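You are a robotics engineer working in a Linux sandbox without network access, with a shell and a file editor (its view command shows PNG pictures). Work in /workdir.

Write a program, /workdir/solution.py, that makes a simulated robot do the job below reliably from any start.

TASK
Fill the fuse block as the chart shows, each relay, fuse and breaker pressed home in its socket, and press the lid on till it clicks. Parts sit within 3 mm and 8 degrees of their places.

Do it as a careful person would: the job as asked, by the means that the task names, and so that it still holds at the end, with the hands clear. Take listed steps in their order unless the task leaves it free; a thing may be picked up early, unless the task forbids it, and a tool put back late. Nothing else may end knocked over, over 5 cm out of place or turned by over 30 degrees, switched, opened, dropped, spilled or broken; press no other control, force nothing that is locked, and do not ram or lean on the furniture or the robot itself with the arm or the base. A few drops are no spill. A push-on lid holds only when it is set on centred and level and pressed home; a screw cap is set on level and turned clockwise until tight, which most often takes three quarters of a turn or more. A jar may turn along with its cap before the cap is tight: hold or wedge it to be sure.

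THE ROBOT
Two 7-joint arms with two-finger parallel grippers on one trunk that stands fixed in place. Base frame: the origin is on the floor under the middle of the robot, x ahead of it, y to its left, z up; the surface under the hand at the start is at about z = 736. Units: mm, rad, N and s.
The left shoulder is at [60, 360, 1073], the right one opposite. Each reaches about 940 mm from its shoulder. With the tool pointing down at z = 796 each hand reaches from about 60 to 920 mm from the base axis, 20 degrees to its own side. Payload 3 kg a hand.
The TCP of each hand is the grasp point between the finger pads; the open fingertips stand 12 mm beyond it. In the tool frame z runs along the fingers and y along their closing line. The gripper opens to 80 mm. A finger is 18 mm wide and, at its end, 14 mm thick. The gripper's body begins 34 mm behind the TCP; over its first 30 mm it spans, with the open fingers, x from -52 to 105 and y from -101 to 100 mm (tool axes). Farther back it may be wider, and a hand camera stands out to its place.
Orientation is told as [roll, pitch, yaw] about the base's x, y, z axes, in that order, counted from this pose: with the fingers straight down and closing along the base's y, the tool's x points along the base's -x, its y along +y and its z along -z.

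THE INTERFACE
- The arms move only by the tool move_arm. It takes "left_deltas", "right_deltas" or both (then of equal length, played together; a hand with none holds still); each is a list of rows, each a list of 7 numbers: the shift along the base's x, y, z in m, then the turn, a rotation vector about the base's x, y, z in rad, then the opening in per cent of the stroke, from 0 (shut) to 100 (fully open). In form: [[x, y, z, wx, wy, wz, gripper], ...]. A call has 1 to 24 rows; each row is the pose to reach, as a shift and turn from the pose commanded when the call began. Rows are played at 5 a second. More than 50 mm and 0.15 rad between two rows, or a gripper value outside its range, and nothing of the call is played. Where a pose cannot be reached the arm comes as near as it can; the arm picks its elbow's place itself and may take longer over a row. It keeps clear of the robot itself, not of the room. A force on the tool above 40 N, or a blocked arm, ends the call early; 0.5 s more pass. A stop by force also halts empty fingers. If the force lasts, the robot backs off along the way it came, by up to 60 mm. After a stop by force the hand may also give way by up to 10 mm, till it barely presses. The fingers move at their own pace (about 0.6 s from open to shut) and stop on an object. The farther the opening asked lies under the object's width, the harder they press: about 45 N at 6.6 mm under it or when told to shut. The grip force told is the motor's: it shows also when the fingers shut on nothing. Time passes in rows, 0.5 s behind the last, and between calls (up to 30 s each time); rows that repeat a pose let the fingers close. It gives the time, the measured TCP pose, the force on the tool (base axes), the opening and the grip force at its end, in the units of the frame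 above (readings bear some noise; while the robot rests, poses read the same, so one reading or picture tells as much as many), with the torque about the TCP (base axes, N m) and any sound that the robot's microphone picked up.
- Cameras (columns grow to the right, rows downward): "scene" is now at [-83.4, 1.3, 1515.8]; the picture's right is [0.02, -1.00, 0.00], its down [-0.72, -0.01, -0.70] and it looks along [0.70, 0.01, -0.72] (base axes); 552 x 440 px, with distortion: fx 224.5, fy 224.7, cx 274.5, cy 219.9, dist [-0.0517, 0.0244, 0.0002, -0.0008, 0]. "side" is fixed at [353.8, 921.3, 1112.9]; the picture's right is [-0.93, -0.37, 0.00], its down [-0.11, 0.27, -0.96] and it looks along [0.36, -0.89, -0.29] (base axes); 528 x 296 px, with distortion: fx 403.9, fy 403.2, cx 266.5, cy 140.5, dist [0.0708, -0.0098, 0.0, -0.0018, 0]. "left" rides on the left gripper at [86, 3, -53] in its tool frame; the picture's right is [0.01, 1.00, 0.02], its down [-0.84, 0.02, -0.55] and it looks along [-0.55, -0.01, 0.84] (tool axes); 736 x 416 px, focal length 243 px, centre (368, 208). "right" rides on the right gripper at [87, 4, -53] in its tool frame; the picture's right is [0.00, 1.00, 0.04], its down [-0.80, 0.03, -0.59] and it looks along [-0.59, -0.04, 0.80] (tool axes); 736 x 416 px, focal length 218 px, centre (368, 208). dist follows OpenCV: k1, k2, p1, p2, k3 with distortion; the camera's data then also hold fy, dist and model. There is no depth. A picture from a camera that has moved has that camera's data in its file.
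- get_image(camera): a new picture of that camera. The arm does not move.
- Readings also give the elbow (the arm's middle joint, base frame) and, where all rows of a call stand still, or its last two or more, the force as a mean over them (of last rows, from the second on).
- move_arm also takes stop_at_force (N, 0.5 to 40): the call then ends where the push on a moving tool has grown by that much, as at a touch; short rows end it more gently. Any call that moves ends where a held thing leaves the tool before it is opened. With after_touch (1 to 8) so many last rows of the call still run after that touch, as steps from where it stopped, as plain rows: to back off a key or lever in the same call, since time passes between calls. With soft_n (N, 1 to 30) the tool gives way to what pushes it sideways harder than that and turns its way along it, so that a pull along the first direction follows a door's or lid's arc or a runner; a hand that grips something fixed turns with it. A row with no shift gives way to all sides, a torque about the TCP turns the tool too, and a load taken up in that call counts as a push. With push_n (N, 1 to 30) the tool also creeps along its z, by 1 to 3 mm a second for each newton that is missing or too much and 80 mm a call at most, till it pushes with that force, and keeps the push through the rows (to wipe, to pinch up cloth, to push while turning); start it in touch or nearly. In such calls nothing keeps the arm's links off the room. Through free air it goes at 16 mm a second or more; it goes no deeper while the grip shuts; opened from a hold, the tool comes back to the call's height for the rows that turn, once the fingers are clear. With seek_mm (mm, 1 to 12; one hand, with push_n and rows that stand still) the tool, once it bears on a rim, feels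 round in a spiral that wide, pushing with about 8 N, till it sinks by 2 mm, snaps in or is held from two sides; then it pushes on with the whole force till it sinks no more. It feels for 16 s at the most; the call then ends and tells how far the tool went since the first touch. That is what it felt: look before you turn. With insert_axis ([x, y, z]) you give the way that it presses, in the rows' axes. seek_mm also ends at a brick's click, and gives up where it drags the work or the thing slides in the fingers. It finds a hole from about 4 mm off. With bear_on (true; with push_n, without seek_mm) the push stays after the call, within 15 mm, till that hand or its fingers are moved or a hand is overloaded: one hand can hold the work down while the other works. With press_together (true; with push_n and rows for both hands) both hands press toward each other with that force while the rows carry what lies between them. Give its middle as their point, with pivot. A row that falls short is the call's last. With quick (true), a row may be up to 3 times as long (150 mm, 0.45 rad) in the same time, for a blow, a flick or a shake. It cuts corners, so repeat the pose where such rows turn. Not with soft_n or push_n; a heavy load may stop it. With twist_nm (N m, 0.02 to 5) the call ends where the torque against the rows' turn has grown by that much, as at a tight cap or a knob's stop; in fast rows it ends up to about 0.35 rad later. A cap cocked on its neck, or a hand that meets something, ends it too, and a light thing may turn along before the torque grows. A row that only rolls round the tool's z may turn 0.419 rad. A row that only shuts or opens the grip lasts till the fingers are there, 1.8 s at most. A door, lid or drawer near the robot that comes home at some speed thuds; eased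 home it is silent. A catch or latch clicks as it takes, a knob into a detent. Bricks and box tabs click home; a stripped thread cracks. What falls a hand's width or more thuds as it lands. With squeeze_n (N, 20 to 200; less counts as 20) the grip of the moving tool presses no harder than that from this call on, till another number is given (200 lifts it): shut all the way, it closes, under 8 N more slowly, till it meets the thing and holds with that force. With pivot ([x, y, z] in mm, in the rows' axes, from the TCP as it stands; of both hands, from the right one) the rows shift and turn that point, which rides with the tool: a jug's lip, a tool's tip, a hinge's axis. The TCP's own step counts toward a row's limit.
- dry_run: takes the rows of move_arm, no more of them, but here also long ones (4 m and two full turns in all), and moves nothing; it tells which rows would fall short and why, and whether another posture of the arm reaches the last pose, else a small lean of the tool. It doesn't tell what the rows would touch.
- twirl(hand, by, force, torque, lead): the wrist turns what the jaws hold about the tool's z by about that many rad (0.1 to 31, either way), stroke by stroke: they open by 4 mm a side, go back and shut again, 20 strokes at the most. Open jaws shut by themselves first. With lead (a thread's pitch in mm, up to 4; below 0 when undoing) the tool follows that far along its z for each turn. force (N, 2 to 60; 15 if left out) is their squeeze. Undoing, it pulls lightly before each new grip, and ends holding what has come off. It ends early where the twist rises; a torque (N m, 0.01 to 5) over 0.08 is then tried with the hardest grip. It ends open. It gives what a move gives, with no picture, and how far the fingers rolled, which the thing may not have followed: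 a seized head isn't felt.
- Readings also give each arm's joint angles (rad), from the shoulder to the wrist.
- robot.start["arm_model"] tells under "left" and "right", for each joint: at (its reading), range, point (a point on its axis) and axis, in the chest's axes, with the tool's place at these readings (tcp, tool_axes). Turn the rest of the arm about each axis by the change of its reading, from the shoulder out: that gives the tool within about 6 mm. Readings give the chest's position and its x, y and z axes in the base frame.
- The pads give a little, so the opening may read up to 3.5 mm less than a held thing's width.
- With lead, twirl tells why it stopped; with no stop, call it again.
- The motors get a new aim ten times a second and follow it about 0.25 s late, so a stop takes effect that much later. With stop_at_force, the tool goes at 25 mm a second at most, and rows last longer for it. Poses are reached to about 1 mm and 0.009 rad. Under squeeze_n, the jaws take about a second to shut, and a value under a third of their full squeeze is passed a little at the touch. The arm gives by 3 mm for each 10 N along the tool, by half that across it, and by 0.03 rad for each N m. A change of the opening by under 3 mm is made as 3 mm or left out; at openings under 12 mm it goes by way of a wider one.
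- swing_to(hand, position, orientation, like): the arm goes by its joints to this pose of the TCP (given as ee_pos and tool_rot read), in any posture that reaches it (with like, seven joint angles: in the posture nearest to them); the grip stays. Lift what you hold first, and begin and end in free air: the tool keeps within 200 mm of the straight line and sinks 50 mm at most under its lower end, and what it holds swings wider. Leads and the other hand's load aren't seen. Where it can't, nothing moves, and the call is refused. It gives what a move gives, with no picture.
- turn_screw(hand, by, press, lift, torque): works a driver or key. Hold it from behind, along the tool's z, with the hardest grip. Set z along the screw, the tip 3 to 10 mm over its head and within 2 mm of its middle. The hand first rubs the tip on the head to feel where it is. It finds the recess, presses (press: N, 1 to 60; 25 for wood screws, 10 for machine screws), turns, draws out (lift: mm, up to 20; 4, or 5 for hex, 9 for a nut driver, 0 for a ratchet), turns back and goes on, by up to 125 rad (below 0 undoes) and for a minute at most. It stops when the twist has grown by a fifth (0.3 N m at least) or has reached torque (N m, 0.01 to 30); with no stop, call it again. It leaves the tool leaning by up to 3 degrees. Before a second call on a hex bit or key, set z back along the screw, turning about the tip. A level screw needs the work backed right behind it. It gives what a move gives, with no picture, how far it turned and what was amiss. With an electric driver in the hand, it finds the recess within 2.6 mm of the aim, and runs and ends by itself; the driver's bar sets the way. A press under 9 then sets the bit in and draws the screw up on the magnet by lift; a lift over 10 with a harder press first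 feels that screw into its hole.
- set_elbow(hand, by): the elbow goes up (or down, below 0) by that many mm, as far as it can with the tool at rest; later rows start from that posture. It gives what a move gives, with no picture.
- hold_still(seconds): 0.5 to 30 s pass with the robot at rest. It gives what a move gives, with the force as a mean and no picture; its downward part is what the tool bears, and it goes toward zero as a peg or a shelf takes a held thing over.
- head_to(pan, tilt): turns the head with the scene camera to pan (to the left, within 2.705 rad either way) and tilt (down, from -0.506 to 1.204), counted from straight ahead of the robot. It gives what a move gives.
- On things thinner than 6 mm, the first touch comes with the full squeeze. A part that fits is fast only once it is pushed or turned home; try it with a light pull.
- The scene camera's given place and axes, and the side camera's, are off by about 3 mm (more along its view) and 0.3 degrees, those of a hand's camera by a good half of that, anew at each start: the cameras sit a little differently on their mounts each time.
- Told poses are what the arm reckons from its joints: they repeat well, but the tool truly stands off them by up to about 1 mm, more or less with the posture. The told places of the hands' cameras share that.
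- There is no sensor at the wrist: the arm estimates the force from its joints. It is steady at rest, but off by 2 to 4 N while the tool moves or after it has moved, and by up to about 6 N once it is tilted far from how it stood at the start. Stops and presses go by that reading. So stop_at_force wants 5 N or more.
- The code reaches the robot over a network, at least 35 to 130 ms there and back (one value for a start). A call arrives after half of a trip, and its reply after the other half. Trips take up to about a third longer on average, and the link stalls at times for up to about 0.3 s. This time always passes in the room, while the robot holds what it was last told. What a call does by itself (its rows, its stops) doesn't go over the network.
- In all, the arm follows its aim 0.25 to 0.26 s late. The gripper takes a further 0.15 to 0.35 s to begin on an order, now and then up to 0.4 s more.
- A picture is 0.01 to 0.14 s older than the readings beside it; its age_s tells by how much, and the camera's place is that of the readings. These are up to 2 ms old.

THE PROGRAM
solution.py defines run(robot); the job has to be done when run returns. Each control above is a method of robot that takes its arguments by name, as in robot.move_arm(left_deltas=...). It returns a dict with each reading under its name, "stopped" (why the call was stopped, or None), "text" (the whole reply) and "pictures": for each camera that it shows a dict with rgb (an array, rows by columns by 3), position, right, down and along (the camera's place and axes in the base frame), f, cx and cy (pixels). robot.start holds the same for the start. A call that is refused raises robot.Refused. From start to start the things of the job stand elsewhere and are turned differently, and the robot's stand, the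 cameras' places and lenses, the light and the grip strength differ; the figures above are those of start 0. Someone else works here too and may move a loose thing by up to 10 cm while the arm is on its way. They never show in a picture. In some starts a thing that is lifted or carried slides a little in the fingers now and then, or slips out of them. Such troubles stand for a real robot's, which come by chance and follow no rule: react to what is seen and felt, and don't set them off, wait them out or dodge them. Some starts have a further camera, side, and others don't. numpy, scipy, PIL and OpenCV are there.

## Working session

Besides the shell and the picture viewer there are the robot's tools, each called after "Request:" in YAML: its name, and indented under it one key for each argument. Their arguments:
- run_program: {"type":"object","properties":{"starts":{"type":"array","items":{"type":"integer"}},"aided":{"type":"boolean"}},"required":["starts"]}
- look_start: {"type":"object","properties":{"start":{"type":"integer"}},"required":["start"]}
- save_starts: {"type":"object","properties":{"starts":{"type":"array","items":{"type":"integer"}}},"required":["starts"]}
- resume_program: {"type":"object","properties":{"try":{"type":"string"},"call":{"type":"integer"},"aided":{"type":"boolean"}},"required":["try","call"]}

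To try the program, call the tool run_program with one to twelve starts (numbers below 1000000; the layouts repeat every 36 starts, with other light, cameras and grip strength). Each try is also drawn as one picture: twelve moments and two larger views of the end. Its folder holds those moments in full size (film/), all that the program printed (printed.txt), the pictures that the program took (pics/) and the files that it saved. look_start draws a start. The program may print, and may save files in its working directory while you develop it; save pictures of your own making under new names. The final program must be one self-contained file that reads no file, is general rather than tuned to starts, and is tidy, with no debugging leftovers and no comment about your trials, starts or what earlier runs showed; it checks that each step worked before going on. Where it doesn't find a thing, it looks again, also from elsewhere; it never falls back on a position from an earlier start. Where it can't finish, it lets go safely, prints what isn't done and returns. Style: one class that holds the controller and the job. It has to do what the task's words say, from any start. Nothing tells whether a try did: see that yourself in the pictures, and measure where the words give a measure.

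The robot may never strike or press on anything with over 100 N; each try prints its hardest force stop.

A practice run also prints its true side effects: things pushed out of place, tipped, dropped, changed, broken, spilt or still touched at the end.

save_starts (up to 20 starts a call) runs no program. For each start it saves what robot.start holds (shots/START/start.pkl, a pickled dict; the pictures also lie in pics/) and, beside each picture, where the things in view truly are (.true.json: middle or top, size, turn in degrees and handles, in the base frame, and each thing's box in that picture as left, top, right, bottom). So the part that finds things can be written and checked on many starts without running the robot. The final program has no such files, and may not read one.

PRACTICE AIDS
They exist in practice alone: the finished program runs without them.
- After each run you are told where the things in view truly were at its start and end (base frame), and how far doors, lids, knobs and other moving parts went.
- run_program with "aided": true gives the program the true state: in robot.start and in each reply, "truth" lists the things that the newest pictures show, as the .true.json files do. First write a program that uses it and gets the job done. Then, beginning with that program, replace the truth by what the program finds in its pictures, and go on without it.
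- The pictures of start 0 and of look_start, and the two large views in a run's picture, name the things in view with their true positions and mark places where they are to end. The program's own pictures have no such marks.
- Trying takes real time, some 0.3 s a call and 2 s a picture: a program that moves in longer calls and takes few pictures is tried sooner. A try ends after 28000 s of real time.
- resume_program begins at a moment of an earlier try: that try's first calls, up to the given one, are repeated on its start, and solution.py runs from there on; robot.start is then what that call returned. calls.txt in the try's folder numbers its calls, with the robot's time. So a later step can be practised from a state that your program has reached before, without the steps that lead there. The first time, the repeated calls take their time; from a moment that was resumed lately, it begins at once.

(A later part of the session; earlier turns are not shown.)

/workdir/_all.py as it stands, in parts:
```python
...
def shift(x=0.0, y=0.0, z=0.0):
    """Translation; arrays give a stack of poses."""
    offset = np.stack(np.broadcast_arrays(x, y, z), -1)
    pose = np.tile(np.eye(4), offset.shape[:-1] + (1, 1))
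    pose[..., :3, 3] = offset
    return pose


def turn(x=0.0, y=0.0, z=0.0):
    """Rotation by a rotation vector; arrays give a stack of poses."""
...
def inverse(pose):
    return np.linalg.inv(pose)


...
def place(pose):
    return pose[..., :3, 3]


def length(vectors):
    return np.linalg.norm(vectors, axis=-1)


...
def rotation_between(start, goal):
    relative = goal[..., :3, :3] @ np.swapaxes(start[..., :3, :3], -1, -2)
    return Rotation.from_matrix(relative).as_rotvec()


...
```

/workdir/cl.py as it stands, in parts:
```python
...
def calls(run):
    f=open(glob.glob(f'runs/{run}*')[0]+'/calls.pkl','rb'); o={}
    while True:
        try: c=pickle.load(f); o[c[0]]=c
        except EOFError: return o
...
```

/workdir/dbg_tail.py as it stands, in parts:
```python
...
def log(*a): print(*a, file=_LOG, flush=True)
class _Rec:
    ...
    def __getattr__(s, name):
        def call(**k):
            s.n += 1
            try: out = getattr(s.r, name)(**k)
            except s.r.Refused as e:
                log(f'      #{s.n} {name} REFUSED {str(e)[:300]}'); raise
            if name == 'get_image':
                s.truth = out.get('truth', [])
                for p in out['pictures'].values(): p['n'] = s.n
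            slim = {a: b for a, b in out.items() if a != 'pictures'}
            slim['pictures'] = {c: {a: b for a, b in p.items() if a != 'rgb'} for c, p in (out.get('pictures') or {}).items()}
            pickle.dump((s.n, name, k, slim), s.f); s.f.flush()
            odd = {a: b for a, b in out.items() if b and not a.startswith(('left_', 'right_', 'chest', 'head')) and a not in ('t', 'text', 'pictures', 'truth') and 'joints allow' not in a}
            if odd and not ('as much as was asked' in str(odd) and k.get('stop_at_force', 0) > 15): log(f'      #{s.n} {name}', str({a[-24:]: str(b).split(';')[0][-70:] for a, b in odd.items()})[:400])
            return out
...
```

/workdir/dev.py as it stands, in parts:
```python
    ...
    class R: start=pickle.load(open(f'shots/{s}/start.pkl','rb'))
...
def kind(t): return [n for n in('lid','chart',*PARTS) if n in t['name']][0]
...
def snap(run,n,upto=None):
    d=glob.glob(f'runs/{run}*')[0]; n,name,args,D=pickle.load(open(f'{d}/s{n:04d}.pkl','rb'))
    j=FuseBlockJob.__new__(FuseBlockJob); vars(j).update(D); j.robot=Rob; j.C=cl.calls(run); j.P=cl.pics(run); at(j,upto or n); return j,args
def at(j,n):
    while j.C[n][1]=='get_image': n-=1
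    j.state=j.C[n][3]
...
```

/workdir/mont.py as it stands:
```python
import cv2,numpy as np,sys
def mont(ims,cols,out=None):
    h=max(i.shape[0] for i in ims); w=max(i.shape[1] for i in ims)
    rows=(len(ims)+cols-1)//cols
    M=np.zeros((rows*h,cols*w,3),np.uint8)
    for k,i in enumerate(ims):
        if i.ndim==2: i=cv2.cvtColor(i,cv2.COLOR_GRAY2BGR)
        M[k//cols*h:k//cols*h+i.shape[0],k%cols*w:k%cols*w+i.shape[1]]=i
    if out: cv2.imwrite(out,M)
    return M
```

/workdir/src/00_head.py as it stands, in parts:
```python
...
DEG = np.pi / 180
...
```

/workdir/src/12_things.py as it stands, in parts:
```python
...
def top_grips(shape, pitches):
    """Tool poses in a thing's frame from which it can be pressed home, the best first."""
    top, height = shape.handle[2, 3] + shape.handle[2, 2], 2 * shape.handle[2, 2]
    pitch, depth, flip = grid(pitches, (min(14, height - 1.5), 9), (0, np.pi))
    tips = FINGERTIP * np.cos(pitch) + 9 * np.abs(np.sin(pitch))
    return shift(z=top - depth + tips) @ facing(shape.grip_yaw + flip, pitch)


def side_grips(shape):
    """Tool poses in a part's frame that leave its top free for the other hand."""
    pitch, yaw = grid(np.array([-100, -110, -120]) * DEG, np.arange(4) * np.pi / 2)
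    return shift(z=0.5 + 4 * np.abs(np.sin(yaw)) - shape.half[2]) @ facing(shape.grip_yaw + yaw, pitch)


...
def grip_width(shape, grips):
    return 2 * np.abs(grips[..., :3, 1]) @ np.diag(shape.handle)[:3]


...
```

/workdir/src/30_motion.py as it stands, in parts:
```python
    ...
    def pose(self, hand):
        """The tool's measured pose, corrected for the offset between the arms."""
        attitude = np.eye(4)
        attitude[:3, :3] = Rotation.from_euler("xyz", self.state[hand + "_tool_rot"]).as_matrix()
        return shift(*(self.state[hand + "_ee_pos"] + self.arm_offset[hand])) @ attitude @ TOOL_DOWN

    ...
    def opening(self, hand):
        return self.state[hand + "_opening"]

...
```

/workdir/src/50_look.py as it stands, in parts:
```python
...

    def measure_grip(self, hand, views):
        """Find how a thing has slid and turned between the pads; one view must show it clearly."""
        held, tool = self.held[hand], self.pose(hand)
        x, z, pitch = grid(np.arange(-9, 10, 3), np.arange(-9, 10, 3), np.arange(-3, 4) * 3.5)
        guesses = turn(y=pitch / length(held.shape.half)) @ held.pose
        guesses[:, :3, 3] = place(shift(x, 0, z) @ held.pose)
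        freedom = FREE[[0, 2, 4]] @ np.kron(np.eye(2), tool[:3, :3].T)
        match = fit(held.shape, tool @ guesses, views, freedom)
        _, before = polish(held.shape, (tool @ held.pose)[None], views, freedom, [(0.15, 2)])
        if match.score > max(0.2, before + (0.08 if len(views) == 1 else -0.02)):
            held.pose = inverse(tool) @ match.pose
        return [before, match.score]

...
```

Request:
run_program:
  starts: [0,1,4,5]
  aided: true

```text
start 0: the program ran to its end; ended at 4082 s after 2555 calls; force stops 25, the hardest at 49 N; side effects: none; picture: runs/017_start0/film.png
truly, at the start (base frame, mm): large relay middle [849.0, 274.0, 751.0], turned 176.0 degrees; large relay middle [568.0, 115.0, 751.0], turned -56.0 degrees; large relay middle [770.0, 231.0, 751.0], turned 131.0 degrees; small relay middle [699.0, 441.0, 744.0], turned 116.0 degrees; small relay middle [739.0, 359.0, 744.0], turned -18.0 degrees; small relay middle [466.0, 185.0, 744.0], turned 85.0 degrees; small relay middle [782.0, 147.0, 744.0], turned 6.0 degrees; red fuse middle [865.0, -140.0, 740.0], turned -23.0 degrees; green fuse middle [867.0, -44.0, 740.0], turned -108.0 degrees; blue fuse middle [711.0, -232.0, 740.0], turned 82.0 degrees; circuit breaker middle [737.0, -300.0, 742.0], turned 92.0 degrees; yellow fuse middle [737.0, -347.0, 740.0], turned 24.0 degrees; orange fuse middle [819.0, -212.0, 740.0], turned 112.0 degrees; green fuse middle [503.0, -218.0, 740.0], turned 0.0 degrees; circuit breaker middle [556.0, -29.0, 742.0], turned -178.0 degrees; fuse block lid middle [866.0, -378.0, 766.0], turned 63.0 degrees
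truly, at the end (base frame, mm): large relay middle [700.0, 81.0, 788.0], turned -92.0 degrees; large relay middle [746.0, 79.0, 788.0], turned -92.0 degrees; large relay middle [654.0, 83.0, 788.0], turned -92.0 degrees; small relay middle [491.0, 127.0, 744.0], turned -100.0 degrees; small relay middle [747.0, 29.0, 788.0], turned -92.0 degrees; small relay middle [481.0, 250.0, 748.0], turned -179.0 degrees; small relay middle [460.0, -177.0, 744.0], turned -75.0 degrees; red fuse middle [745.0, -28.0, 786.0], turned 88.0 degrees; green fuse middle [475.0, -9.0, 740.0], turned -93.0 degrees; blue fuse middle [680.0, -25.0, 785.0], turned 88.0 degrees; circuit breaker middle [646.0, -75.0, 788.0], turned 88.0 degrees; yellow fuse middle [744.0, -78.0, 785.0], turned 88.0 degrees; orange fuse middle [711.0, -77.0, 785.0], turned 88.0 degrees; green fuse middle [713.0, -27.0, 785.0], turned 88.0 degrees; circuit breaker middle [648.0, -24.0, 788.0], turned 88.0 degrees; fuse block lid middle [866.0, -378.0, 766.0], turned 63.0 degrees
Setback: the small relay did not snap in.
Setback: the left hand did not get hold of the small relay.
Setback: the fuse sits badly in the left hand.
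Setback: the fuse sits badly in the left hand.
Setback: the fuse does not go in.
Setback: the fuse sits badly in the left hand.
Setback: the large relay sits badly in the right hand.
Setback: the fuse did not snap in.
Setback: the fuse sits badly in the right hand.
Setback: the fuse sits badly in the left hand.
Setback: the fuse did not snap in.
Setback: the fuse did not snap in.
Setback: the small relay sits badly in the left hand.
Setback: the small relay did not snap in.
Setback: the large relay sits badly in the right hand.
Setback: the fuse does not go in.
Setback: the fuse does not go in.
Setback: the fuse does not go in.
Setback: the small relay sits badly in the right hand.
Setback: the small relay does not go in.
Setback: the small relay sits badly in the left hand.
Setback: the small relay sits badly in the right hand.
Setback: the small relay sits badly in the right hand.
Setback: the small relay did not snap in.
Setback: the small relay does not go in.
Setback: the small relay does not go in.
Setback: the small relay does not go in.
Setback: the small relay does not go in.
Setback: the small relay sits badly in the right hand.
Setback: the small relay does not go in.
Setback: the small relay sits badly in the left hand.
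Setback: the small relay does not go in.
Setback: the fuse sits badly in the right hand.
Setback: the fuse sits badly in the left hand.
Setback: the fuse sits badly in the left hand.
Setback: the fuse sits badly in the left hand.
Setback: the fuse sits badly in the left hand.
Setback: the fuse sits badly in the left hand.
Setback: the fuse does not go in.
Setback: the left hand did not get hold of the small relay.
Setback: the left hand did not get hold of the small relay.
Setback: the left hand did not get hold of the small relay.
Traceback (most recent call last):
  File "solution.py", line 1468, in run
    j = FuseBlockJob(_Rec(robot)); j.run()
                                   ~~~~~^^
  File "solution.py", line 1360, in run
    self.fill_sockets()
    ~~~~~~~~~~~~~~~~~^^
  File "solution.py", line 1343, in fill_sockets
    raise RuntimeError("not every part could be found and fitted")
RuntimeError: not every part could be found and fitted

start 1: the program ran to its end; ended at 3695 s after 2295 calls; force stops 35, the hardest at 58 N; side effects: none; picture: runs/017_start1/film.png
truly, at the start (base frame, mm): large relay middle [496.0, 104.0, 757.0], turned -158.0 degrees; large relay middle [754.0, 279.0, 757.0], turned -110.0 degrees; large relay middle [700.0, 219.0, 757.0], turned 103.0 degrees; small relay middle [757.0, 174.0, 750.0], turned 133.0 degrees; small relay middle [581.0, 428.0, 750.0], turned 126.0 degrees; small relay middle [752.0, 111.0, 750.0], turned 33.0 degrees; small relay middle [812.0, 26.0, 750.0], turned 62.0 degrees; red fuse middle [495.0, -383.0, 746.0], turned 97.0 degrees; green fuse middle [506.0, -104.0, 746.0], turned -178.0 degrees; blue fuse middle [802.0, -41.0, 746.0], turned 48.0 degrees; circuit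 breaker middle [483.0, 25.0, 748.0], turned -57.0 degrees; yellow fuse middle [369.0, -199.0, 746.0], turned 8.0 degrees; orange fuse middle [738.0, -110.0, 746.0], turned 98.0 degrees; green fuse middle [436.0, -166.0, 746.0], turned 16.0 degrees; circuit breaker middle [391.0, -44.0, 748.0], turned -114.0 degrees; fuse block lid middle [707.0, -269.0, 772.0], turned -105.0 degrees
truly, at the end (base frame, mm): large relay middle [682.0, 99.0, 795.0], turned -95.0 degrees; large relay middle [589.0, 106.0, 794.0], turned 85.0 degrees; large relay middle [635.0, 102.0, 794.0], turned -95.0 degrees; small relay middle [681.0, 48.0, 795.0], turned 85.0 degrees; small relay middle [648.0, 51.0, 795.0], turned -95.0 degrees; small relay middle [582.0, 56.0, 795.0], turned 85.0 degrees; small relay middle [615.0, 53.0, 795.0], turned -95.0 degrees; red fuse middle [676.0, -9.0, 791.0], turned 85.0 degrees; green fuse middle [643.0, -7.0, 792.0], turned 85.0 degrees; blue fuse middle [611.0, -4.0, 792.0], turned 85.0 degrees; circuit breaker middle [578.0, -1.0, 795.0], turned 85.0 degrees; yellow fuse middle [672.0, -60.0, 792.0], turned 85.0 degrees; orange fuse middle [639.0, -57.0, 792.0], turned 85.0 degrees; green fuse middle [607.0, -54.0, 792.0], turned 85.0 degrees; circuit breaker middle [574.0, -52.0, 795.0], turned 85.0 degrees; fuse block lid middle [629.0, 24.0, 807.0], turned 85.0 degrees
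Setback: the small relay did not snap in.
Setback: the fuse did not snap in.
Setback: the large relay did not snap in.
Setback: the left hand did not get hold of the large relay.
Setback: the small relay did not snap in.
Setback: the fuse does not go in.
Setback: the fuse sits badly in the left hand.
Setback: the large relay sits badly in the right hand.
Setback: the small relay did not snap in.
Setback: the small relay did not snap in.
Setback: the fuse sits badly in the left hand.
Setback: the fuse did not snap in.
Setback: the fuse sits badly in the left hand.
Setback: the small relay sits badly in the right hand.
Setback: the small relay did not snap in.
Setback: the small relay did not snap in.
Setback: the small relay does not go in.
Setback: the small relay does not go in.
Setback: the small relay does not go in.
Setback: the small relay does not go in.
Setback: the small relay does not go in.
Setback: the small relay did not snap in.
Setback: the small relay does not go in.
Setback: the small relay does not go in.
Setback: the small relay did not snap in.
Setback: the small relay sits badly in the right hand.
Setback: the small relay did not snap in.
Setback: the small relay did not snap in.
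Setback: the small relay did not snap in.
Setback: the small relay cannot be reached.
The block is filled and closed.

start 4: the program ran to its end; ended at 3150 s after 1907 calls; force stops 6, the hardest at 54 N; side effects: none; picture: runs/017_start4/film.png
truly, at the start (base frame, mm): large relay middle [546.0, 281.0, 749.0], turned -18.0 degrees; large relay middle [526.0, 560.0, 749.0], turned 7.0 degrees; large relay middle [671.0, 440.0, 749.0], turned 73.0 degrees; small relay middle [474.0, 297.0, 742.0], turned -101.0 degrees; small relay middle [659.0, 368.0, 742.0], turned -177.0 degrees; small relay middle [398.0, 368.0, 742.0], turned -139.0 degrees; small relay middle [783.0, 287.0, 742.0], turned 91.0 degrees; red fuse middle [600.0, -273.0, 738.0], turned -87.0 degrees; green fuse middle [661.0, -254.0, 738.0], turned -19.0 degrees; blue fuse middle [522.0, 62.0, 738.0], turned -44.0 degrees; circuit breaker middle [772.0, 207.0, 740.0], turned -37.0 degrees; yellow fuse middle [835.0, 173.0, 738.0], turned 111.0 degrees; orange fuse middle [854.0, 32.0, 738.0], turned -178.0 degrees; green fuse middle [512.0, 157.0, 738.0], turned -46.0 degrees; circuit breaker middle [845.0, 108.0, 740.0], turned 57.0 degrees; fuse block lid middle [809.0, -125.0, 763.0], turned -71.0 degrees
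truly, at the end (base frame, mm): large relay middle [637.0, 246.0, 785.0], turned 99.0 degrees; large relay middle [592.0, 239.0, 786.0], turned -81.0 degrees; large relay middle [683.0, 254.0, 785.0], turned -81.0 degrees; small relay middle [629.0, 194.0, 786.0], turned 99.0 degrees; small relay middle [661.0, 199.0, 786.0], turned 99.0 degrees; small relay middle [398.0, 368.0, 742.0], turned -139.0 degrees; small relay middle [694.0, 204.0, 786.0], turned 99.0 degrees; red fuse middle [702.0, 149.0, 783.0], turned 99.0 degrees; green fuse middle [670.0, 143.0, 783.0], turned -81.0 degrees; blue fuse middle [638.0, 138.0, 783.0], turned -81.0 degrees; circuit breaker middle [606.0, 133.0, 786.0], turned 99.0 degrees; yellow fuse middle [710.0, 98.0, 783.0], turned 99.0 degrees; orange fuse middle [854.0, 32.0, 738.0], turned -178.0 degrees; green fuse middle [646.0, 88.0, 783.0], turned -81.0 degrees; circuit breaker middle [614.0, 83.0, 786.0], turned 99.0 degrees; fuse block lid middle [809.0, -125.0, 763.0], turned -71.0 degrees
Setback: the large relay did not snap in.
Setback: the large relay did not snap in.
Setback: the fuse sits badly in the left hand.
Setback: the fuse does not go in.
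Setback: the fuse does not go in.
Setback: the fuse did not snap in.
Setback: the fuse did not snap in.
Setback: the fuse cannot be reached.
Setback: the right hand did not get through.
Setback: the large relay does not go in.
Setback: the fuse sits badly in the left hand.
Setback: the fuse did not snap in.
Setback: the fuse cannot be reached.
Setback: the fuse did not snap in.
Setback: the fuse does not go in.
Setback: the fuse did not snap in.
Setback: the fuse did not snap in.
Setback: the right hand did not get through.
Setback: the fuse cannot be reached.
Setback: the fuse did not snap in.
Setback: the fuse sits badly in the left hand.
Setback: the fuse does not go in.
Setback: the right hand did not get through.
Traceback (most recent call last):
  File "solution.py", line 1468, in run
    j = FuseBlockJob(_Rec(robot)); j.run()
                                   ~~~~~^^
  File "solution.py", line 1360, in run
    self.fill_sockets()
    ~~~~~~~~~~~~~~~~~^^
  File "solution.py", line 1343, in fill_sockets
    raise RuntimeError("not every part could be found and fitted")
RuntimeError: not every part could be found and fitted

start 5: the program ran to its end; ended at 1793 s after 1117 calls; force stops 1, the hardest at 40 N; side effects: pdc green is still touched; picture: runs/017_start5/film.png
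truly, at the start (base frame, mm): large relay middle [632.0, 268.0, 744.0], turned -49.0 degrees; large relay middle [813.0, 213.0, 744.0], turned -23.0 degrees; large relay middle [539.0, 96.0, 744.0], turned 78.0 degrees; small relay middle [580.0, 2.0, 738.0], turned 26.0 degrees; small relay middle [897.0, 257.0, 738.0], turned -120.0 degrees; small relay middle [835.0, 97.0, 738.0], turned 126.0 degrees; small relay middle [588.0, 360.0, 738.0], turned 1.0 degrees; red fuse middle [421.0, -122.0, 735.0], turned 75.0 degrees; green fuse middle [677.0, -480.0, 735.0], turned -38.0 degrees; blue fuse middle [460.0, -360.0, 735.0], turned -38.0 degrees; circuit breaker middle [543.0, -123.0, 736.0], turned -131.0 degrees; yellow fuse middle [866.0, -102.0, 735.0], turned -161.0 degrees; orange fuse middle [557.0, -193.0, 735.0], turned -50.0 degrees; green fuse middle [568.0, -444.0, 735.0], turned 48.0 degrees; circuit breaker middle [751.0, -205.0, 736.0], turned -135.0 degrees; fuse block lid middle [813.0, -415.0, 758.0], turned 179.0 degrees
truly, at the end (base frame, mm): large relay middle [719.0, 35.0, 777.0], turned 79.0 degrees; large relay middle [508.0, 100.0, 744.0], turned -90.0 degrees; large relay middle [760.0, 27.0, 778.0], turned -101.0 degrees; small relay middle [460.0, -25.0, 738.0], turned 90.0 degrees; small relay middle [754.0, -18.0, 778.0], turned 79.0 degrees; small relay middle [470.0, 224.0, 738.0], turned 89.0 degrees; small relay middle [723.0, -11.0, 785.0], turned -101.0 degrees; red fuse middle [744.0, -68.0, 775.0], turned 79.0 degrees; green fuse middle [677.0, -480.0, 735.0], turned -38.0 degrees; blue fuse middle [454.0, -125.0, 735.0], turned 90.0 degrees; circuit breaker middle [658.0, -51.0, 778.0], turned 79.0 degrees;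 yellow fuse middle [372.0, -250.0, 745.0], turned -1.0 degrees; orange fuse middle [707.0, -106.0, 776.0], turned 79.0 degrees; green fuse middle [258.0, -113.0, 974.0], turned 53.0 degrees; circuit breaker middle [649.0, -95.0, 778.0], turned 79.0 degrees; fuse block lid middle [813.0, -415.0, 758.0], turned 179.0 degrees
Setback: the small relay sits badly in the left hand.
Setback: the small relay did not snap in.
Setback: the small relay sits badly in the left hand.
Setback: the small relay sits badly in the left hand.
Setback: the small relay sits badly in the left hand.
Setback: the small relay sits badly in the right hand.
Setback: the small relay sits badly in the left hand.
Setback: the small relay does not go in.
Setback: the right hand did not get the small relay from the other.
Setback: the small relay sits badly in the right hand.
Setback: the fuse does not go in.
Setback: the fuse slipped out of the left hand.
Setback: the large relay does not go in.
Setback: the small relay sits badly in the right hand.
Setback: the small relay sits badly in the left hand.
Setback: the small relay sits badly in the left hand.
Setback: the small relay sits badly in the left hand.
Setback: the small relay sits badly in the left hand.
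Setback: the small relay did not snap in.
ine 1256, in advance
    self.free_hands(socket)
    ~~~~~~~~~~~~~~~^^^^^^^^
  File "solution.py", line 1231, in free_hands
    self.lay_down(hand, socket)
    ~~~~~~~~~~~~~^^^^^^^^^^^^^^
  File "solution.py", line 1434, in g
    try: r = f(j, *a, **k)
             ~^^^^^^^^^^^^
  File "solution.py", line 1106, in lay_down
    self.travel(hand, shift(z=HOVER) @ way.goal, way.joints)
    ~~~~~~~~~~~^^^^^^^^^^^^^^^^^^^^^^^^^^^^^^^^^^^^^^^^^^^^^
  File "solution.py", line 618, in travel
    raise RuntimeError(f"the {hand} hand did not get through")
RuntimeError: the left hand did not get through
```

```bash
cd /workdir; for s in 0 5; do grep -A1 "measure_grip" runs/017_start$s/log.txt | grep -v "^--" | paste - - | sed -E 's/ +/ /g; s/measure_grip//; s/in hand//; s/width=[0-9.]*//; s/\([0-9.]*s\)//; s/~[a-z ]* d=/d=/' | head -27 | cut -c1-170; echo; done
```

```text
 167 #84  left [<n=83>, <n=84>] -> [0.43, 0.46] 	  <small relay [-16.3 -0. 7.6] ax[-1.0, -0.0, -0.0] > d=[-0.4 -2. 4. ] tilt 45
 174 #91  right [<n=90>, <n=91>] -> [0.24, 0.50] 	  <small relay [-2.2 0. 14.7] ax[-0.18, -0.0, -0.98] > d=[ 0.3 -1. 0.8] tilt 45
 184 #96  right [<n=96>] -> [0.55, 0.63] 	  <small relay [-4.3 0. 16.4] ax[0.01, -0.0, -1.0] > d=[ 3.2 -0.9 -0.5] tilt 1
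 272 #148  right [<n=147>, <n=148>] -> [0.29, 0.37] 	  <large relay [-7.3 0. 3.1] ax[-0.99, 0.0, 0.17] > d=[ 0.1 -0.1 -0.5] tilt 45
 278 #155  left [<n=154>, <n=155>] -> [0.29, 0.35] 	  <large relay [-0. 0. 10.2] ax[-0.09, -0.0, -1.0] > d=[ 0.5 -0.5 0.7] tilt 45
 288 #160  left [<n=160>] -> [0.46, 0.49] 	  <large relay [-0. 0. 10.2] ax[-0.09, -0.0, -1.0] > d=[-0.5 -1. 0.9] tilt 5
 343 #195  right [<n=194>, <n=195>] -> [0.10, 0.26] 	  <breaker [-8. 0. 7.3] ax[-0.81, 0.0, 0.59] > d=[ 0.1 -3.7 7.4] tilt 46
 350 #202  left [<n=201>, <n=202>] -> [0.25, 0.31] 	  <breaker [ 0.2 0. 15.9] ax[-0.01, 0.0, -1.0] > d=[-0.2 -1.7 -0.1] tilt 69
 360 #207  left [<n=207>] -> [0.25, 0.39] 	  <breaker [ 0.1 0. 15.7] ax[-0.17, 0.0, -0.99] > d=[-0.3 0.9 -0.7] tilt 1
 461 #275  right [<n=274>, <n=275>] -> [0.22, 0.28] 	  <fuse [-8.4 -0. 12.7] ax[-0.99, -0.0, 0.16] > d=[-0.3 0.8 1.4] tilt 42
 468 #282  left [<n=281>, <n=282>] -> [0.29, 0.33] 	  <fuse [ 0.4 0. 10.3] ax[-0.0, 0.0, -1.0] > d=[-0. -0.9 0.3] tilt 43
 477 #287  left [<n=287>] -> [0.48, 0.60] 	  <fuse [-3.5 -0. 21.8] ax[-0.59, 0.0, -0.81] > d=[-0.4 -0.9 -9.5] tilt 1
 564 #337  right [<n=336>, <n=337>] -> [0.25, 0.33] 	  <fuse [-9.6 0. 12.8] ax[-0.95, -0.0, 0.31] > d=[0. 0.8 3.8] tilt 42
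 571 #344  left [<n=343>, <n=344>] -> [0.30, 0.34] 	  <fuse [-0.8 0. 12.6] ax[-0.02, 0.0, -1.0] > d=[ 0.2 -1.3 0.6] tilt 49
 581 #349  left [<n=349>] -> [0.41, 0.52] 	  <fuse [-3.3 0. 22.5] ax[-0.6, 0.0, -0.8] > d=[-0.7 -0.2 -8.6] tilt 4
 628 #375  right [<n=374>, <n=375>] -> [0.26, 0.35] 	  <fuse [-8.6 -0. 12. ] ax[-0.95, 0.0, 0.31] > d=[ 0. -0.8 3.7] tilt 42
 635 #382  left [<n=381>, <n=382>] -> [0.31, 0.39] 	  <fuse [-0.1 0. 11. ] ax[-0.01, 0.0, -1.0] > d=[ 0.1 -1.4 1. ] tilt 49
 644 #387  left [<n=387>] -> [0.39, 0.50] 	  <fuse [6.3 0. 3.4] ax[-0.06, 0.0, -1.0] > d=[-0.6 6.8 7.3] tilt 4
 717 #436  right [<n=435>, <n=436>] -> [0.25, 0.32] 	  <fuse [-12.2 0. 2.1] ax[-0.94, -0.0, 0.33] > d=[0.1 0.3 2.7] tilt 45
 724 #443  left [<n=442>, <n=443>] -> [0.46, 0.47] 	  <fuse [ 0.5 0. 13.9] ax[-0.02, 0.0, -1.0] > d=[-0.2 0.1 3. ] tilt 45
 736 #448  left [<n=448>] -> [0.47, 0.59] 	  <fuse [ 4.9 -0. 9.5] ax[0.3, 0.0, -0.96] > d=[-0.4 3.9 6.6] tilt 10
 795 #485  left [<n=484>, <n=485>] -> [0.42, 0.44] 	  <large relay [-8.6 -0. 2.1] ax[-0.98, 0.0, 0.19] > d=[0.1 0.1 0.2] tilt 45
 801 #492  right [<n=491>, <n=492>] -> [0.37, 0.41] 	  <large relay [-0. 0. 10.2] ax[0.01, 0.0, -1.0] > d=[ 0.1 -0.9 0.8] tilt 45
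 810 #497  right [<n=497>] -> [0.34, 0.49] 	  <large relay [ 0.7 0. 10.5] ax[0.25, 0.0, -0.97] > d=[ 1.1 -0.3 1.5] tilt 1
 884 #544  right [<n=543>, <n=544>] -> [0.37, 0.38] 	  <fuse [-6.5 0. 10.6] ax[-0.96, 0.0, 0.28] > d=[ 0.1 -3.1 2.1] tilt 43
 891 #551  left [<n=550>, <n=551>] -> [0.33, 0.35] 	  <fuse [-0.6 -0. 8.9] ax[-0.01, 0.0, -1.0] > d=[ 0.2 -0.6 0.3] tilt 48
 900 #556  left [<n=556>] -> [0.56, 0.60] 	  <fuse [-0.6 -0. 8.9] ax[-0.01, 0.0, -1.0] > d=[-1.4 -1.1 -0.4] tilt 3

 181 #94  right [<n=93>, <n=94>] -> [0.31, 0.42] 	  <small relay [-10.4 -0. 9.2] ax[-0.98, 0.0, 0.19] > d=[0.2 0.2 0.5] tilt 45
 188 #101  left [<n=100>, <n=101>] -> [0.50, 0.51] 	  <small relay [-0.5 0. 14. ] ax[-0.0, -0.0, -1.0] > d=[0.2 0.4 0.1] tilt 45
 199 #106  left [<n=106>] -> [0.42, 0.66] 	  <small relay [-2.7 0. 22.6] ax[0.57, -0.0, -0.82] > d=[ 5.2 -1. -6.6] tilt 1
 235 #127  right [<n=126>, <n=127>] -> [0.43, 0.47] 	  <small relay [-11.4 -0. 10.4] ax[-0.98, 0.0, 0.21] > d=[0.3 0.5 0.7] tilt 47
 242 #134  left [<n=133>, <n=134>] -> [0.50, 0.54] 	  <small relay [ 0.6 0. 10.9] ax[0.03, -0.0, -1.0] > d=[-0.2 -0.4 0.1] tilt 47
 256 #139  left [<n=139>] -> [0.32, 0.43] 	  <small relay [-0.5 0. 21.2] ax[0.2, -0.0, -0.98] > d=[-1.1 0.4 -9.7] tilt 1
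 299 #163  right [<n=162>, <n=163>] -> [0.36, 0.48] 	  <small relay [-14.2 0. 7.5] ax[-1.0, -0.0, 0.01] > d=[0.3 0.6 3. ] tilt 45
 305 #170  left [<n=169>, <n=170>] -> [0.31, 0.48] 	  <small relay [-1.3 0. 12.8] ax[-0.15, 0.0, -0.99] > d=[ 0.1 -0.4 0.3] tilt 45
 315 #175  left [<n=175>] -> [0.23, 0.52] 	  <small relay [-2.3 -0. 17.3] ax[0.07, 0.0, -1.0] > d=[ 2.6 -0.5 -0.8] tilt 0
 353 #198  right [<n=197>, <n=198>] -> [0.26, 0.26] 	  <small relay [-6.9 -0. 5.1] ax[-0.98, -0.0, 0.21] > d=[ 0.2 -0.2 0.1] tilt 45
 360 #205  left [<n=204>, <n=205>] -> [0.27, 0.31] 	  <small relay [-0. 0. 13.9] ax[-0.01, -0.0, -1.0] > d=[0.6 0. 0.7] tilt 45
 370 #210  left [<n=210>] -> [0.43, 0.62] 	  <small relay [-0.8 0. 20. ] ax[0.56, -0.0, -0.83] > d=[ 3.8 -0.7 -4.2] tilt 2
 410 #232  left [<n=231>, <n=232>] -> [0.37, 0.42] 	  <small relay [-5.1 0. 19.3] ax[-0.83, 0.0, -0.56] > d=[ 0.1 -8.1 -10.8] tilt 46
 474 #269  left [<n=268>, <n=269>] -> [0.27, 0.41] 	  <small relay [-13.4 -0. 7.4] ax[-1.0, 0.0, 0.03] > d=[ 0.2 -0.9 3.5] tilt 45
 481 #276  right [<n=275>, <n=276>] -> [0.21, 0.50] 	  <small relay [-2.4 0. 13.4] ax[-0.16, 0.0, -0.99] > d=[ 0.3 0.1 -0. ] tilt 45
 490 #281  right [<n=281>] -> [0.40, 0.50] 	  <small relay [-6.5 0. 20.8] ax[0.46, 0.0, -0.89] > d=[ 7.6 -1.8 -5.2] tilt 1
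 527 #302  left [<n=301>, <n=302>] -> [0.26, 0.33] 	  <small relay [-6.6 0. 19.9] ax[-0.83, 0.0, -0.55] > d=[ -0.3 -9. -10.8] tilt 48
 566 #323  right [<n=322>, <n=323>] -> [0.40, 0.40] 	  <small relay [-11.8 0. 9. ] ax[-0.88, 0.0, 0.48] > d=[ 0.1 -1.1 4. ] tilt 50
 573 #330  left [<n=329>, <n=330>] -> [0.31, 0.54] 	  <small relay [-3.6 -0. 15.4] ax[0.22, -0.0, -0.97] > d=[0.1 0.2 0.4] tilt 50
 587 #335  left [<n=335>] -> [0.09, 0.44] 	  <small relay [-17.9 -0. 7.7] ax[0.33, -0.0, -0.94] > d=[-15.2 3.1 5.1] tilt 1
 653 #383  left [<n=382>, <n=383>] -> [0.15, 0.22] 	  <small relay [-23.7 0. -4. ] ax[-0.68, 0.0, 0.73] > d=[ 0.2 0.2 21.6] tilt 46
 690 #407  left [<n=406>, <n=407>] -> [0.24, 0.26] 	  <small relay [-6.2 -0. 4.5] ax[-0.98, -0.0, 0.19] > d=[-0. 0.2 0.7] tilt 46
 696 #414  right [<n=413>, <n=414>] -> [0.30, 0.30] 	  <small relay [-0.6 0. 14.9] ax[-0.02, 0.0, -1.0] > d=[0.3 0.5 0.7] tilt 46
 706 #419  right [<n=419>] -> [0.50, 0.69] 	  <small relay [-2.6 0. 22.3] ax[0.55, 0.0, -0.84] > d=[ 5. -1.3 -5.8] tilt 1
 740 #439  right [<n=438>, <n=439>] -> [0.14, 0.17] 	  <breaker [-7.7 -0. 12.2] ax[-0.98, -0.0, 0.18] > d=[-0.1 0.1 -0.4] tilt 46
 746 #446  left [<n=445>, <n=446>] -> [0.15, 0.16] 	  <breaker [ 0.2 0. 10.7] ax[-0.0, 0.0, -1.0] > d=[-0. -0.1 -0.2] tilt 45
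 755 #451  left [<n=451>] -> [0.26, 0.26] 	  <breaker [ 0.2 0. 10.7] ax[-0.0, 0.0, -1.0] > d=[-0.3 -0. -0.3] tilt 1
```

```bash
cd /workdir && cat > gd.py <<'EOF'
# in-hand dataset from aided runs
from dev import *
import re
def true_pose(j,hand,n,shape,nominal):
    at(j,n); T=j.pose(hand); c=[t for t in j.C[n][3]['truth'] if 'centre' in t and 'chart' not in t['name'] and kind(t)==shape.name]
    if not c: return
    t=min(c,key=lambda t:length(place(T)-t['centre']))
    if length(place(T)-t['centre'])>45: return
    a=np.arange(-50,50,.5)*DEG; R=turn(y=a)@nominal; tilt=np.arccos((T@R)[:,2,2].clip(-1,1))/DEG
    P=R[np.argmin(abs(tilt-t['tilt'])+.05*abs(a)/DEG)].copy()
    P[:3,3]=(place(inverse(T)@shift(*t['centre']))+P[:3,2]*shape.travel/2)*[1,0,1]; return P
def cases(run):
    d=glob.glob(f'runs/{run}*')[0]; L=open(d+'/log.txt').read().splitlines()
    j,_=snap(run,int(sorted(glob.glob(d+'/s0*.pkl'))[2][-8:-4])); sh={s.shape.name:s.shape for s in j.sockets}; out=[]; stage=0
    for a,b in zip(L,L[1:]):
        if 'hand_over' in a and 'RAISED' not in a: stage=0
        if 'press_home' in a and 'RAISED' not in a: stage=2
        if 'measure_grip' in a and 'in hand' in b and 'lid' not in b:
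            h=a.split('measure_grip ')[1].split()[0]; ns=list(map(int,re.findall(r'n=(\d+)',a))); s=sh[re.search(r'<([a-z ]*) \[',b).group(1)]
            if stage==0:
                G=side_grips(s)[:4]; at(j,ns[0]); N=inverse(G[np.abs(grip_width(s,G)-j.opening(h)).argmin()])
            else: N=inverse(top_grips(s,[0])[0])
            P=true_pose(j,h,ns[-1],s,N)
            if P is not None: out.append(Record(run=run,stage=stage,hand=h,ns=ns,shape=s,pose=P,nominal=N,opening=j.opening(h)))
            stage+=1
    return j,out
def pitch(P,N): return rotation_between(N,P)[1]/DEG
if __name__=='__main__':
  for run in sys.argv[1:]:
    j,C=cases(run); print(run,len(C))
    print(' giver pitch',[round(pitch(c.pose,c.nominal)) for c in C if c.stage==0])
    print(' taker change',[(round(float(length(place(a.pose)-place(b.pose)))),round(abs(abs(pitch(a.pose,a.nominal))-abs(pitch(b.pose,b.nominal))))) for a,b in zip(C,C[1:]) if (a.stage,b.stage)==(1,2)])
EOF
python gd.py 017_start0 017_start1 017_start4 017_start5 | sed 's/, /,/g'; grep -B12 -A3 "slipped" runs/017_start5/log.txt | head -30 | cut -c1-200
```

```text
017_start0 142
 giver pitch [0,0,1,-3,-3,-3,0,0,-2,-3,-2,-3,-3,-3,50,0,0,1,1,-3,-3,0,0,0,0,0,1,0,0,0,0,-1,1,0,0,0,0,0,0,0,0,-3,0,0,0,-3,0,0]
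 taker change [(1,0),(1,0),(1,1),(1,1),(2,3),(1,4),(1,0),(1,1),(1,2),(1,10),(0,2),(2,12),(0,7),(1,7),(1,2),(1,2),(0,0),(0,2),(2,4),(1,3),(1,0),(2,1),(1,1),(0,0),(2,0),(1,0),(0,0),(1,0),(1,0),(0,1),(1,0),(0,0),(1,1),(1,6),(1,0),(1,1),(1,0),(2,1),(2,4),(0,8),(3,4),(3,5),(1,4),(1,2),(1,1),(1,0)]
017_start1 127
 giver pitch [0,-3,-3,-3,0,0,1,0,-3,0,0,-3,-3,-3,2,0,0,-3,0,50,-3,0,-3,0,0,1,0,0,0,0,0,0,0,0,0,0,0,50,0,0,0,0]
 taker change [(1,1),(1,4),(0,2),(0,2),(0,2),(1,1),(2,6),(0,0),(2,4),(0,0),(1,0),(0,0),(1,1),(1,1),(1,8),(1,4),(1,0),(1,4),(0,0),(7,3),(1,7),(1,0),(2,10),(0,1),(1,0),(0,0),(1,0),(0,0),(1,0),(1,1),(2,0),(1,0),(1,2),(1,1),(2,0),(1,0),(0,1),(0,0),(1,0),(1,0),(0,0),(1,0)]
017_start4 85
 giver pitch [0,1,-3,0,0,-3,0,0,0,0,1,-3,0,0,-3,-3,-3,0,-3,0,0,-3,0,-3,0,1,0,-3]
 taker change [(0,3),(1,0),(1,2),(2,6),(0,0),(1,2),(1,0),(0,1),(1,0),(2,0),(1,0),(1,2),(0,0),(1,0),(1,0),(1,2),(1,0),(1,0),(1,3),(1,0),(0,0),(1,4),(1,0),(1,2),(1,0),(1,0),(1,15)]
017_start5 72
 giver pitch [0,2,0,0,1,0,3,5,1,1,1,-3,-2,2,0,0,0,-3,1,0,0,0,-1,0,0,-2]
 taker change [(1,0),(1,0),(4,0),(1,1),(1,0),(1,2),(1,0),(0,1),(0,2),(1,2),(1,0),(1,0),(3,0),(0,0),(0,2),(0,0),(0,1),(1,1),(1,0),(1,1),(0,0),(1,0),(0,2)]
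   896 #542  inspect [ 385.3 -250.5  754.4] 155 50 -> [<fuse [ 393.1 -251.5  745.2] ax[1.0, -0.04, 0.0] hue 52/0.83 score=0.67>] (0.5s)
         ~yellow fuse d=[ 0.1 -0.2  0.2] tilt 90
   900 #546  advance <fuse [ 393.1 -251.5  745.2] ax[1.0, -0.04, 0.0] hue 52/0.83 score=0.67> <fuse [ 735.9 -111.9  781.2] ax[0.0, 0.0, 1.0] hue 53/0.80>
   900 #546   pick <fuse [ 393.1 -251.5  745.2] ax[1.0, -0.04, 0.0] hue 52/0.83 score=0.67> <left [ 383.3 -251.   746.1] z[0.17, -0.01, -0.98] purpose=pass width=7.10 play=13>
      #547 swing_to {'stops so far': '1, the hardest at 40 N'}
      #548 swing_to {'stops so far': '1, the hardest at 40 N'}
      #549 move_arm {'stops so far': '1, the hardest at 40 N'}
      #550 move_arm {'stops so far': '1, the hardest at 40 N'}
      #551 move_arm {'stops so far': '1, the hardest at 40 N'}
   908 #550    take left <> [ 393.1 -251.5  745.2] 7.10 -> True (0.0s)
         opening 6.6
      #552 move_arm {'stopped': 'stopped in row 4 (left hand): the held thing left the tool', 'stops so far': '1, the hardest at 40 N', 'ped in row 4 (left hand)': 'the held thing left the tool'}
   900 #546   pick RAISED the fuse slipped out of the left hand
      #553 move_arm {'stops so far': '1, the hardest at 40 N'}
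   900 #546  advance RAISED the fuse slipped out of the left hand
   896 #542 attempt -> False (0.6s)
   911 #553 attempt
      #554 swing_to {'stops so far': '1, the hardest at 40 N'}
```

```bash
cd /workdir && sed -i "s/and 'joints allow' not in a}/and 'joints allow' not in a and not a.startswith(('stops so', 'stopped in'))}/" dbg_tail.py && cat > t10.py <<'EOF'
from gd import *
run=sys.argv[1]; j,C=cases(run)
# in-hand truth of whatever is held, at every picture, against truth at the moment of grasp
last={}; held={}
for n,(_,name,k,r) in j.C.items():
    if name=='get_image':
        T=[t for t in r['truth'] if 'centre' in t and 'chart' not in t['name']]; last[k['camera']]=(n,T); at(j,n)
        for h in list(held):
            if not T: continue
            P=inverse(j.pose(h)); t=min(T,key=lambda t:length(place(P@shift(*t['centre'])))); p=place(P@shift(*t['centre']))
            if length(p)<45:
                if length(p-held[h][1])>2.2: print(run,h,held[h][0],'->',n,t['name'],held[h][1],p-held[h][1])
                held[h]=(n,p)
    elif name=='move_arm':
        h='left' if 'left_deltas' in k else 'right'; g=k[h+'_deltas'][0][6]; j.state=r
        if g==0 and r[h+'_opening']>4 and h not in held:
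            T=max(last.values(),key=lambda e:e[0])[1]; P=inverse(j.pose(h)); held[h]=(n,min([place(P@shift(*t['centre'])) for t in T],key=length))
        elif g>0 or r[h+'_opening']<4: held.pop(h,None)
EOF
for s in 0 1 4 5; do python t10.py 017_start$s; done | cut -c1-150 | head -50; grep -v "stops so far': '[^']*'}$" runs/017_start5/log.txt | grep -B6 -m1 "did not get through" | cut -c1-330;  grep REFUSED runs/017*/log.txt | cut -c1-330 | head
```

```text
017_start0 left 198 -> 201 circuit breaker [ 0.63  3.84 19.61] [-0.64 -3.39  1.3 ]
017_start4 right 324 -> 332 green fuse [-4.47 -0.93  1.4 ] [ 2.77 -0.07 -0.36]
017_start5 left 170 -> 175 small relay [-1.07  0.05 17.31] [ 1.   -0.04  3.41]
017_start5 right 690 -> 695 large relay [-0.06 -0.6  13.58] [-0.62  0.47  2.66]
  1782 #1110   press_home left <fuse [715.9 -61.9 781.2] ax[0.0, 0.0, 1.0] hue 128/0.60>
  1787 #1113    measure_grip left [<n=1113>] -> [0.22, 0.61] (0.0s)
         in hand <fuse [7.7 0.  8.5] ax[-0.68, 0.0, -0.73] width=7.07> ~green fuse d=[ 2.  12.   1.5] tilt 3
  1782 #1110   press_home RAISED the fuse sits badly in the left hand
  1788 #1114   lay_down left <fuse [715.9 -61.9 781.2] ax[0.0, 0.0, 1.0] hue 128/0.60>
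      #1117 swing_to REFUSED it found no way there; nothing moved
  1788 #1114   lay_down RAISED the left hand did not get through
runs/017_start0/log.txt:      #330 swing_to REFUSED it found no way there; nothing moved
runs/017_start0/log.txt:      #368 swing_to REFUSED it found no way there; nothing moved
runs/017_start0/log.txt:      #478 swing_to REFUSED it found no way there; nothing moved
runs/017_start0/log.txt:      #537 swing_to REFUSED it found no way there; nothing moved
runs/017_start0/log.txt:      #698 swing_to REFUSED it found no way there; nothing moved
runs/017_start0/log.txt:      #790 swing_to REFUSED it found no way there; nothing moved
runs/017_start0/log.txt:      #858 swing_to REFUSED it found no way there; nothing moved
runs/017_start0/log.txt:      #1031 swing_to REFUSED it found no way there; nothing moved
runs/017_start0/log.txt:      #1266 swing_to REFUSED it found no way there; nothing moved
runs/017_start0/log.txt:      #1331 swing_to REFUSED it found no way there; nothing movedTraceback (most recent call last):
  File "/workdir/t10.py", line 17, in <module>
    T=max(last.values(),key=lambda e:e[0])[1]; P=inverse(j.pose(h)); held[h]=(n,min([place(P@shift(*t['centre'])) for t in T],key=length))
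                                                                                ~~~^^^^^^^^^^^^^^^^^^^^^^^^^^^^^^^^^^^^^^^^^^^^^^^^^^^^^^
ValueError: min() iterable argument is empty
```

```bash
cd /workdir && cat > t11.py <<'EOF'
from dev import *
np.set_printoptions(precision=1,linewidth=250)
for run in sys.argv[1:]:
    C=cl.calls(run); L=open(glob.glob(f'runs/{run}*')[0]+'/log.txt').read()
    import re
    for n in list(map(int,re.findall(r'#(\d+) swing_to REFUSED',L)))[:7]:
        p=n-1
        while p not in C or C[p][1]=='get_image': p-=1
        q=n+3
        if q in C and C[q][1]=='swing_to':
            h=C[q][2]['hand']; print(run,n,h,np.array(C[p][3][h+'_ee_pos']).round(),np.array(C[p][3][h+'_joint angles']),'->',np.array(C[q][2]['position']).round(),np.array(C[q][2]['like']))
        else: print(run,n,'final',C[p][1],C[p][2].get('hand'),np.array(C[p][2].get('like',0)))
EOF
python t11.py 017_start0 017_start4 017_start5; grep -c REFUSED runs/017*/log.txt; grep -c swing_to runs/017*/calls.txt;  grep -v "stops so far': '[^']*'}$" runs/017_start4/log.txt | grep -B4 "did not get through" | cut -c1-230 | head -12
```

```text
017_start0 330 right [ 450. -100.  852.] [ 0.7  0.2 -0.1  2.6 -0.3  0.3  0.9] -> [500.   0. 852.] [ 0.5  0.4  0.1  2.2  1.7  0.8 -2.5]
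017_start0 368 right [483. -85. 852.] [ 0.7  0.2 -0.1  2.5 -0.2  0.3  0.8] -> [500.   0. 852.] [ 0.5  0.4  0.1  2.2  1.7  0.8 -2.5]
017_start0 478 left [479.  77. 852.] [ 0.7  0.2 -0.1  2.5 -0.3  0.3  0.8] -> [500.  -0. 853.] [ 0.5  0.4  0.1  2.2  1.7  0.8 -2.5]
017_start0 537 right [526. -25. 851.] [ 0.7  0.4 -0.1  2.2 -0.2  0.4  0.8] -> [520.   0. 852.] [ 0.4  0.4  0.1  2.2  1.7  0.8 -2.5]
017_start0 698 right [ 503. -217.  852.] [ 1.1  0.3 -0.7  2.5  0.   0.5  1.9] -> [520.   0. 852.] [ 0.4  0.4  0.1  2.2  1.7  0.8 -2.5]
017_start0 790 right [ 452. -251.  852.] [ 0.6  0.  -0.3  2.8 -0.2  0.1  0.5] -> [520.   0. 852.] [ 0.4  0.4  0.1  2.2  1.7  0.8 -2.5]
017_start0 858 left [458. 185. 852.] [ 0.6  0.1 -0.2  2.7 -0.2  0.2  0.5] -> [500.  -0. 853.] [ 0.5  0.4  0.1  2.2  1.7  0.8 -2.5]
017_start4 326 right [ 440. -100.  849.] [ 0.7  0.2 -0.2  2.6 -0.4  0.3  1.1] -> [480.   0. 849.] [ 0.5  0.4  0.1  2.3  1.7  0.8 -2.6]
017_start4 520 right [ 419. -251.  848.] [ 0.3 -0.  -0.   2.9 -0.4  0.1  0.6] -> [480.   0. 849.] [ 0.5  0.4  0.1  2.3  1.7  0.8 -2.6]
017_start4 822 final swing_to left [-0.2 -0.6  0.   2.9  0.   0.8 -0.2]
017_start4 825 final swing_to right [ 1.1  0.   0.   2.3  0.   0.8 -1.3]
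017_start4 912 right [ 661. -252.  848.] [ 0.8  0.6 -0.6  1.9  0.3  0.8  1.9] -> [480.   0. 849.] [ 0.5  0.4  0.1  2.3  1.7  0.8 -2.6]
017_start4 1230 right [ 451. -252.  848.] [ 0.5  0.1 -0.3  2.8 -0.2  0.1  0.5] -> [480.   0. 849.] [ 0.5  0.4  0.1  2.3  1.7  0.8 -2.6]
017_start4 1468 left [424.  50. 849.] [ 0.8  0.2 -0.1  2.5 -0.3  0.3  1. ] -> [480.  -0. 849.] [ 0.5  0.4  0.1  2.3  1.7  0.8 -2.6]
017_start5 87 right [577.   8. 846.] [ 0.8  0.6 -0.2  1.9 -0.1  0.7  1.9] -> [520.   0. 846.] [ 0.4  0.5  0.1  2.2  1.7  0.8 -2.5]
017_start5 191 right [467. -30. 846.] [ 0.7  0.3 -0.1  2.4 -0.3  0.4  1.1] -> [520.   0. 846.] [ 0.4  0.5  0.1  2.2  1.7  0.8 -2.5]
017_start5 262 left [496. 224. 846.] [ 0.5  0.2 -0.2  2.6 -0.2  0.2  0.5] -> [520.  -0. 847.] [ 0.4  0.5  0.1  2.2  1.7  0.8 -2.5]
017_start5 789 left [ 419. -120.  846.] [ 1.   0.5 -0.   2.1 -0.2  0.4  0.9] -> [520.  -0. 847.] [ 0.4  0.5  0.1  2.2  1.7  0.8 -2.5]
017_start5 1094 right [ 566. -443.  845.] [-0.1  0.3 -0.1  2.4 -0.2  0.3  0.8] -> [520.   0. 846.] [ 0.4  0.5  0.1  2.2  1.7  0.8 -2.5]
017_start5 1117 final swing_to left [ 1.2  0.   0.   2.3  0.   0.8 -1. ]
runs/017_start0/log.txt:21
runs/017_start1/log.txt:24
runs/017_start4/log.txt:15
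runs/017_start5/log.txt:6
runs/017_start0/calls.txt:626
runs/017_start1/calls.txt:549
runs/017_start4/calls.txt:495
runs/017_start5/calls.txt:286
  1347 #820  advance <small relay [394.3 371.3 741.5] ax[-0.65, 0.76, 0.0] hue 35/0.01 score=0.83> <small relay [596.3 188.7 791. ] ax[0.0, 0.0, 1.0] hue 49/0.06>
  1347 #820   pick <small relay [394.3 371.3 741.5] ax[-0.65, 0.76, 0.0] hue 35/0.01 score=0.83> <right [403.2 360.9 748.4] z[-0.11, 0.13, -0.98] purpose=pass width=23.60 play=13>
      #822 swing_to REFUSED it found no way there; nothing moved
      #825 swing_to REFUSED it found no way there; nothing moved
  1347 #820   pick RAISED the right hand did not get through
  1347 #820  advance RAISED the right hand did not get through
--
  2804 #1687  advance <small relay [393.8 371.3 741.5] ax[-0.65, 0.76, 0.0] hue 28/0.01 score=0.82> <small relay [596.3 188.7 791. ] ax[0.0, 0.0, 1.0] hue 49/0.06>
  2804 #1687   pick <small relay [393.8 371.3 741.5] ax[-0.65, 0.76, 0.0] hue 28/0.01 score=0.82> <right [402.7 360.9 748.4] z[-0.11, 0.13, -0.98] purpose=pass width=23.60 play=13>
      #1689 swing_to REFUSED it found no way there; nothing moved
      #1692 swing_to REFUSED it found no way there; nothing moved
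  2804 #1687   pick RAISED the right hand did not get through
```

```bash
cd /workdir && for s in 0 1 4 5; do grep -v "#[0-9]* [a-z_]* {'stops so far': '[^']*'}$" runs/017_start$s/log.txt > /tmp/l$s.txt; done; cat /tmp/l?.txt | grep -o "'stopped': '[^']*'" | sed -E 's/.*\): //; s/[0-9]+/N/g' | sort | uniq -c; python - <<'EOF'
import cl,collections
for s in (0,1,4,5):
    C=cl.calls(f'017_start{s}'); c=collections.Counter()
    for n,name,k,r in C.values():
        if r.get('stopped') and 'asked' not in r['stopped']: c[(name,k.get('stop_at_force'))]+=1; ex=(n,r['stopped'],r.get('heard'))
    print(s,dict(c),ex)
EOF
```

```text
     67 'stopped': 'e tool passed its limit at N N (the readings are from after the stop)'
    254 the force on the tool changed by as much as was asked'
      2 the held thing left the tool'
0 {('move_arm', 31.0): 1, ('move_arm', None): 7, ('move_arm', 10): 17} (1961, 'stopped in row 4 (left hand): the force on the tool passed its limit at 43 N (the readings are from after the stop); the commanded pose is now the measured one', None)
1 {('move_arm', 10): 4, ('move_arm', None): 30, ('move_arm', 31.0): 1} (1846, 'stopped in row 1 (left hand): the force on the tool passed its limit at 42 N (the readings are from after the stop); the commanded pose is now the measured one', None)
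4 {('move_arm', None): 5, ('move_arm', 10): 1} (892, 'stopped in row 3 (left hand): the force on the tool passed its limit at 42 N (the readings are from after the stop); the commanded pose is now the measured one', None)
5 {('move_arm', 31.0): 1, ('move_arm', None): 2} (552, 'stopped in row 4 (left hand): the held thing left the tool; the commanded pose is now the measured one', None)
```

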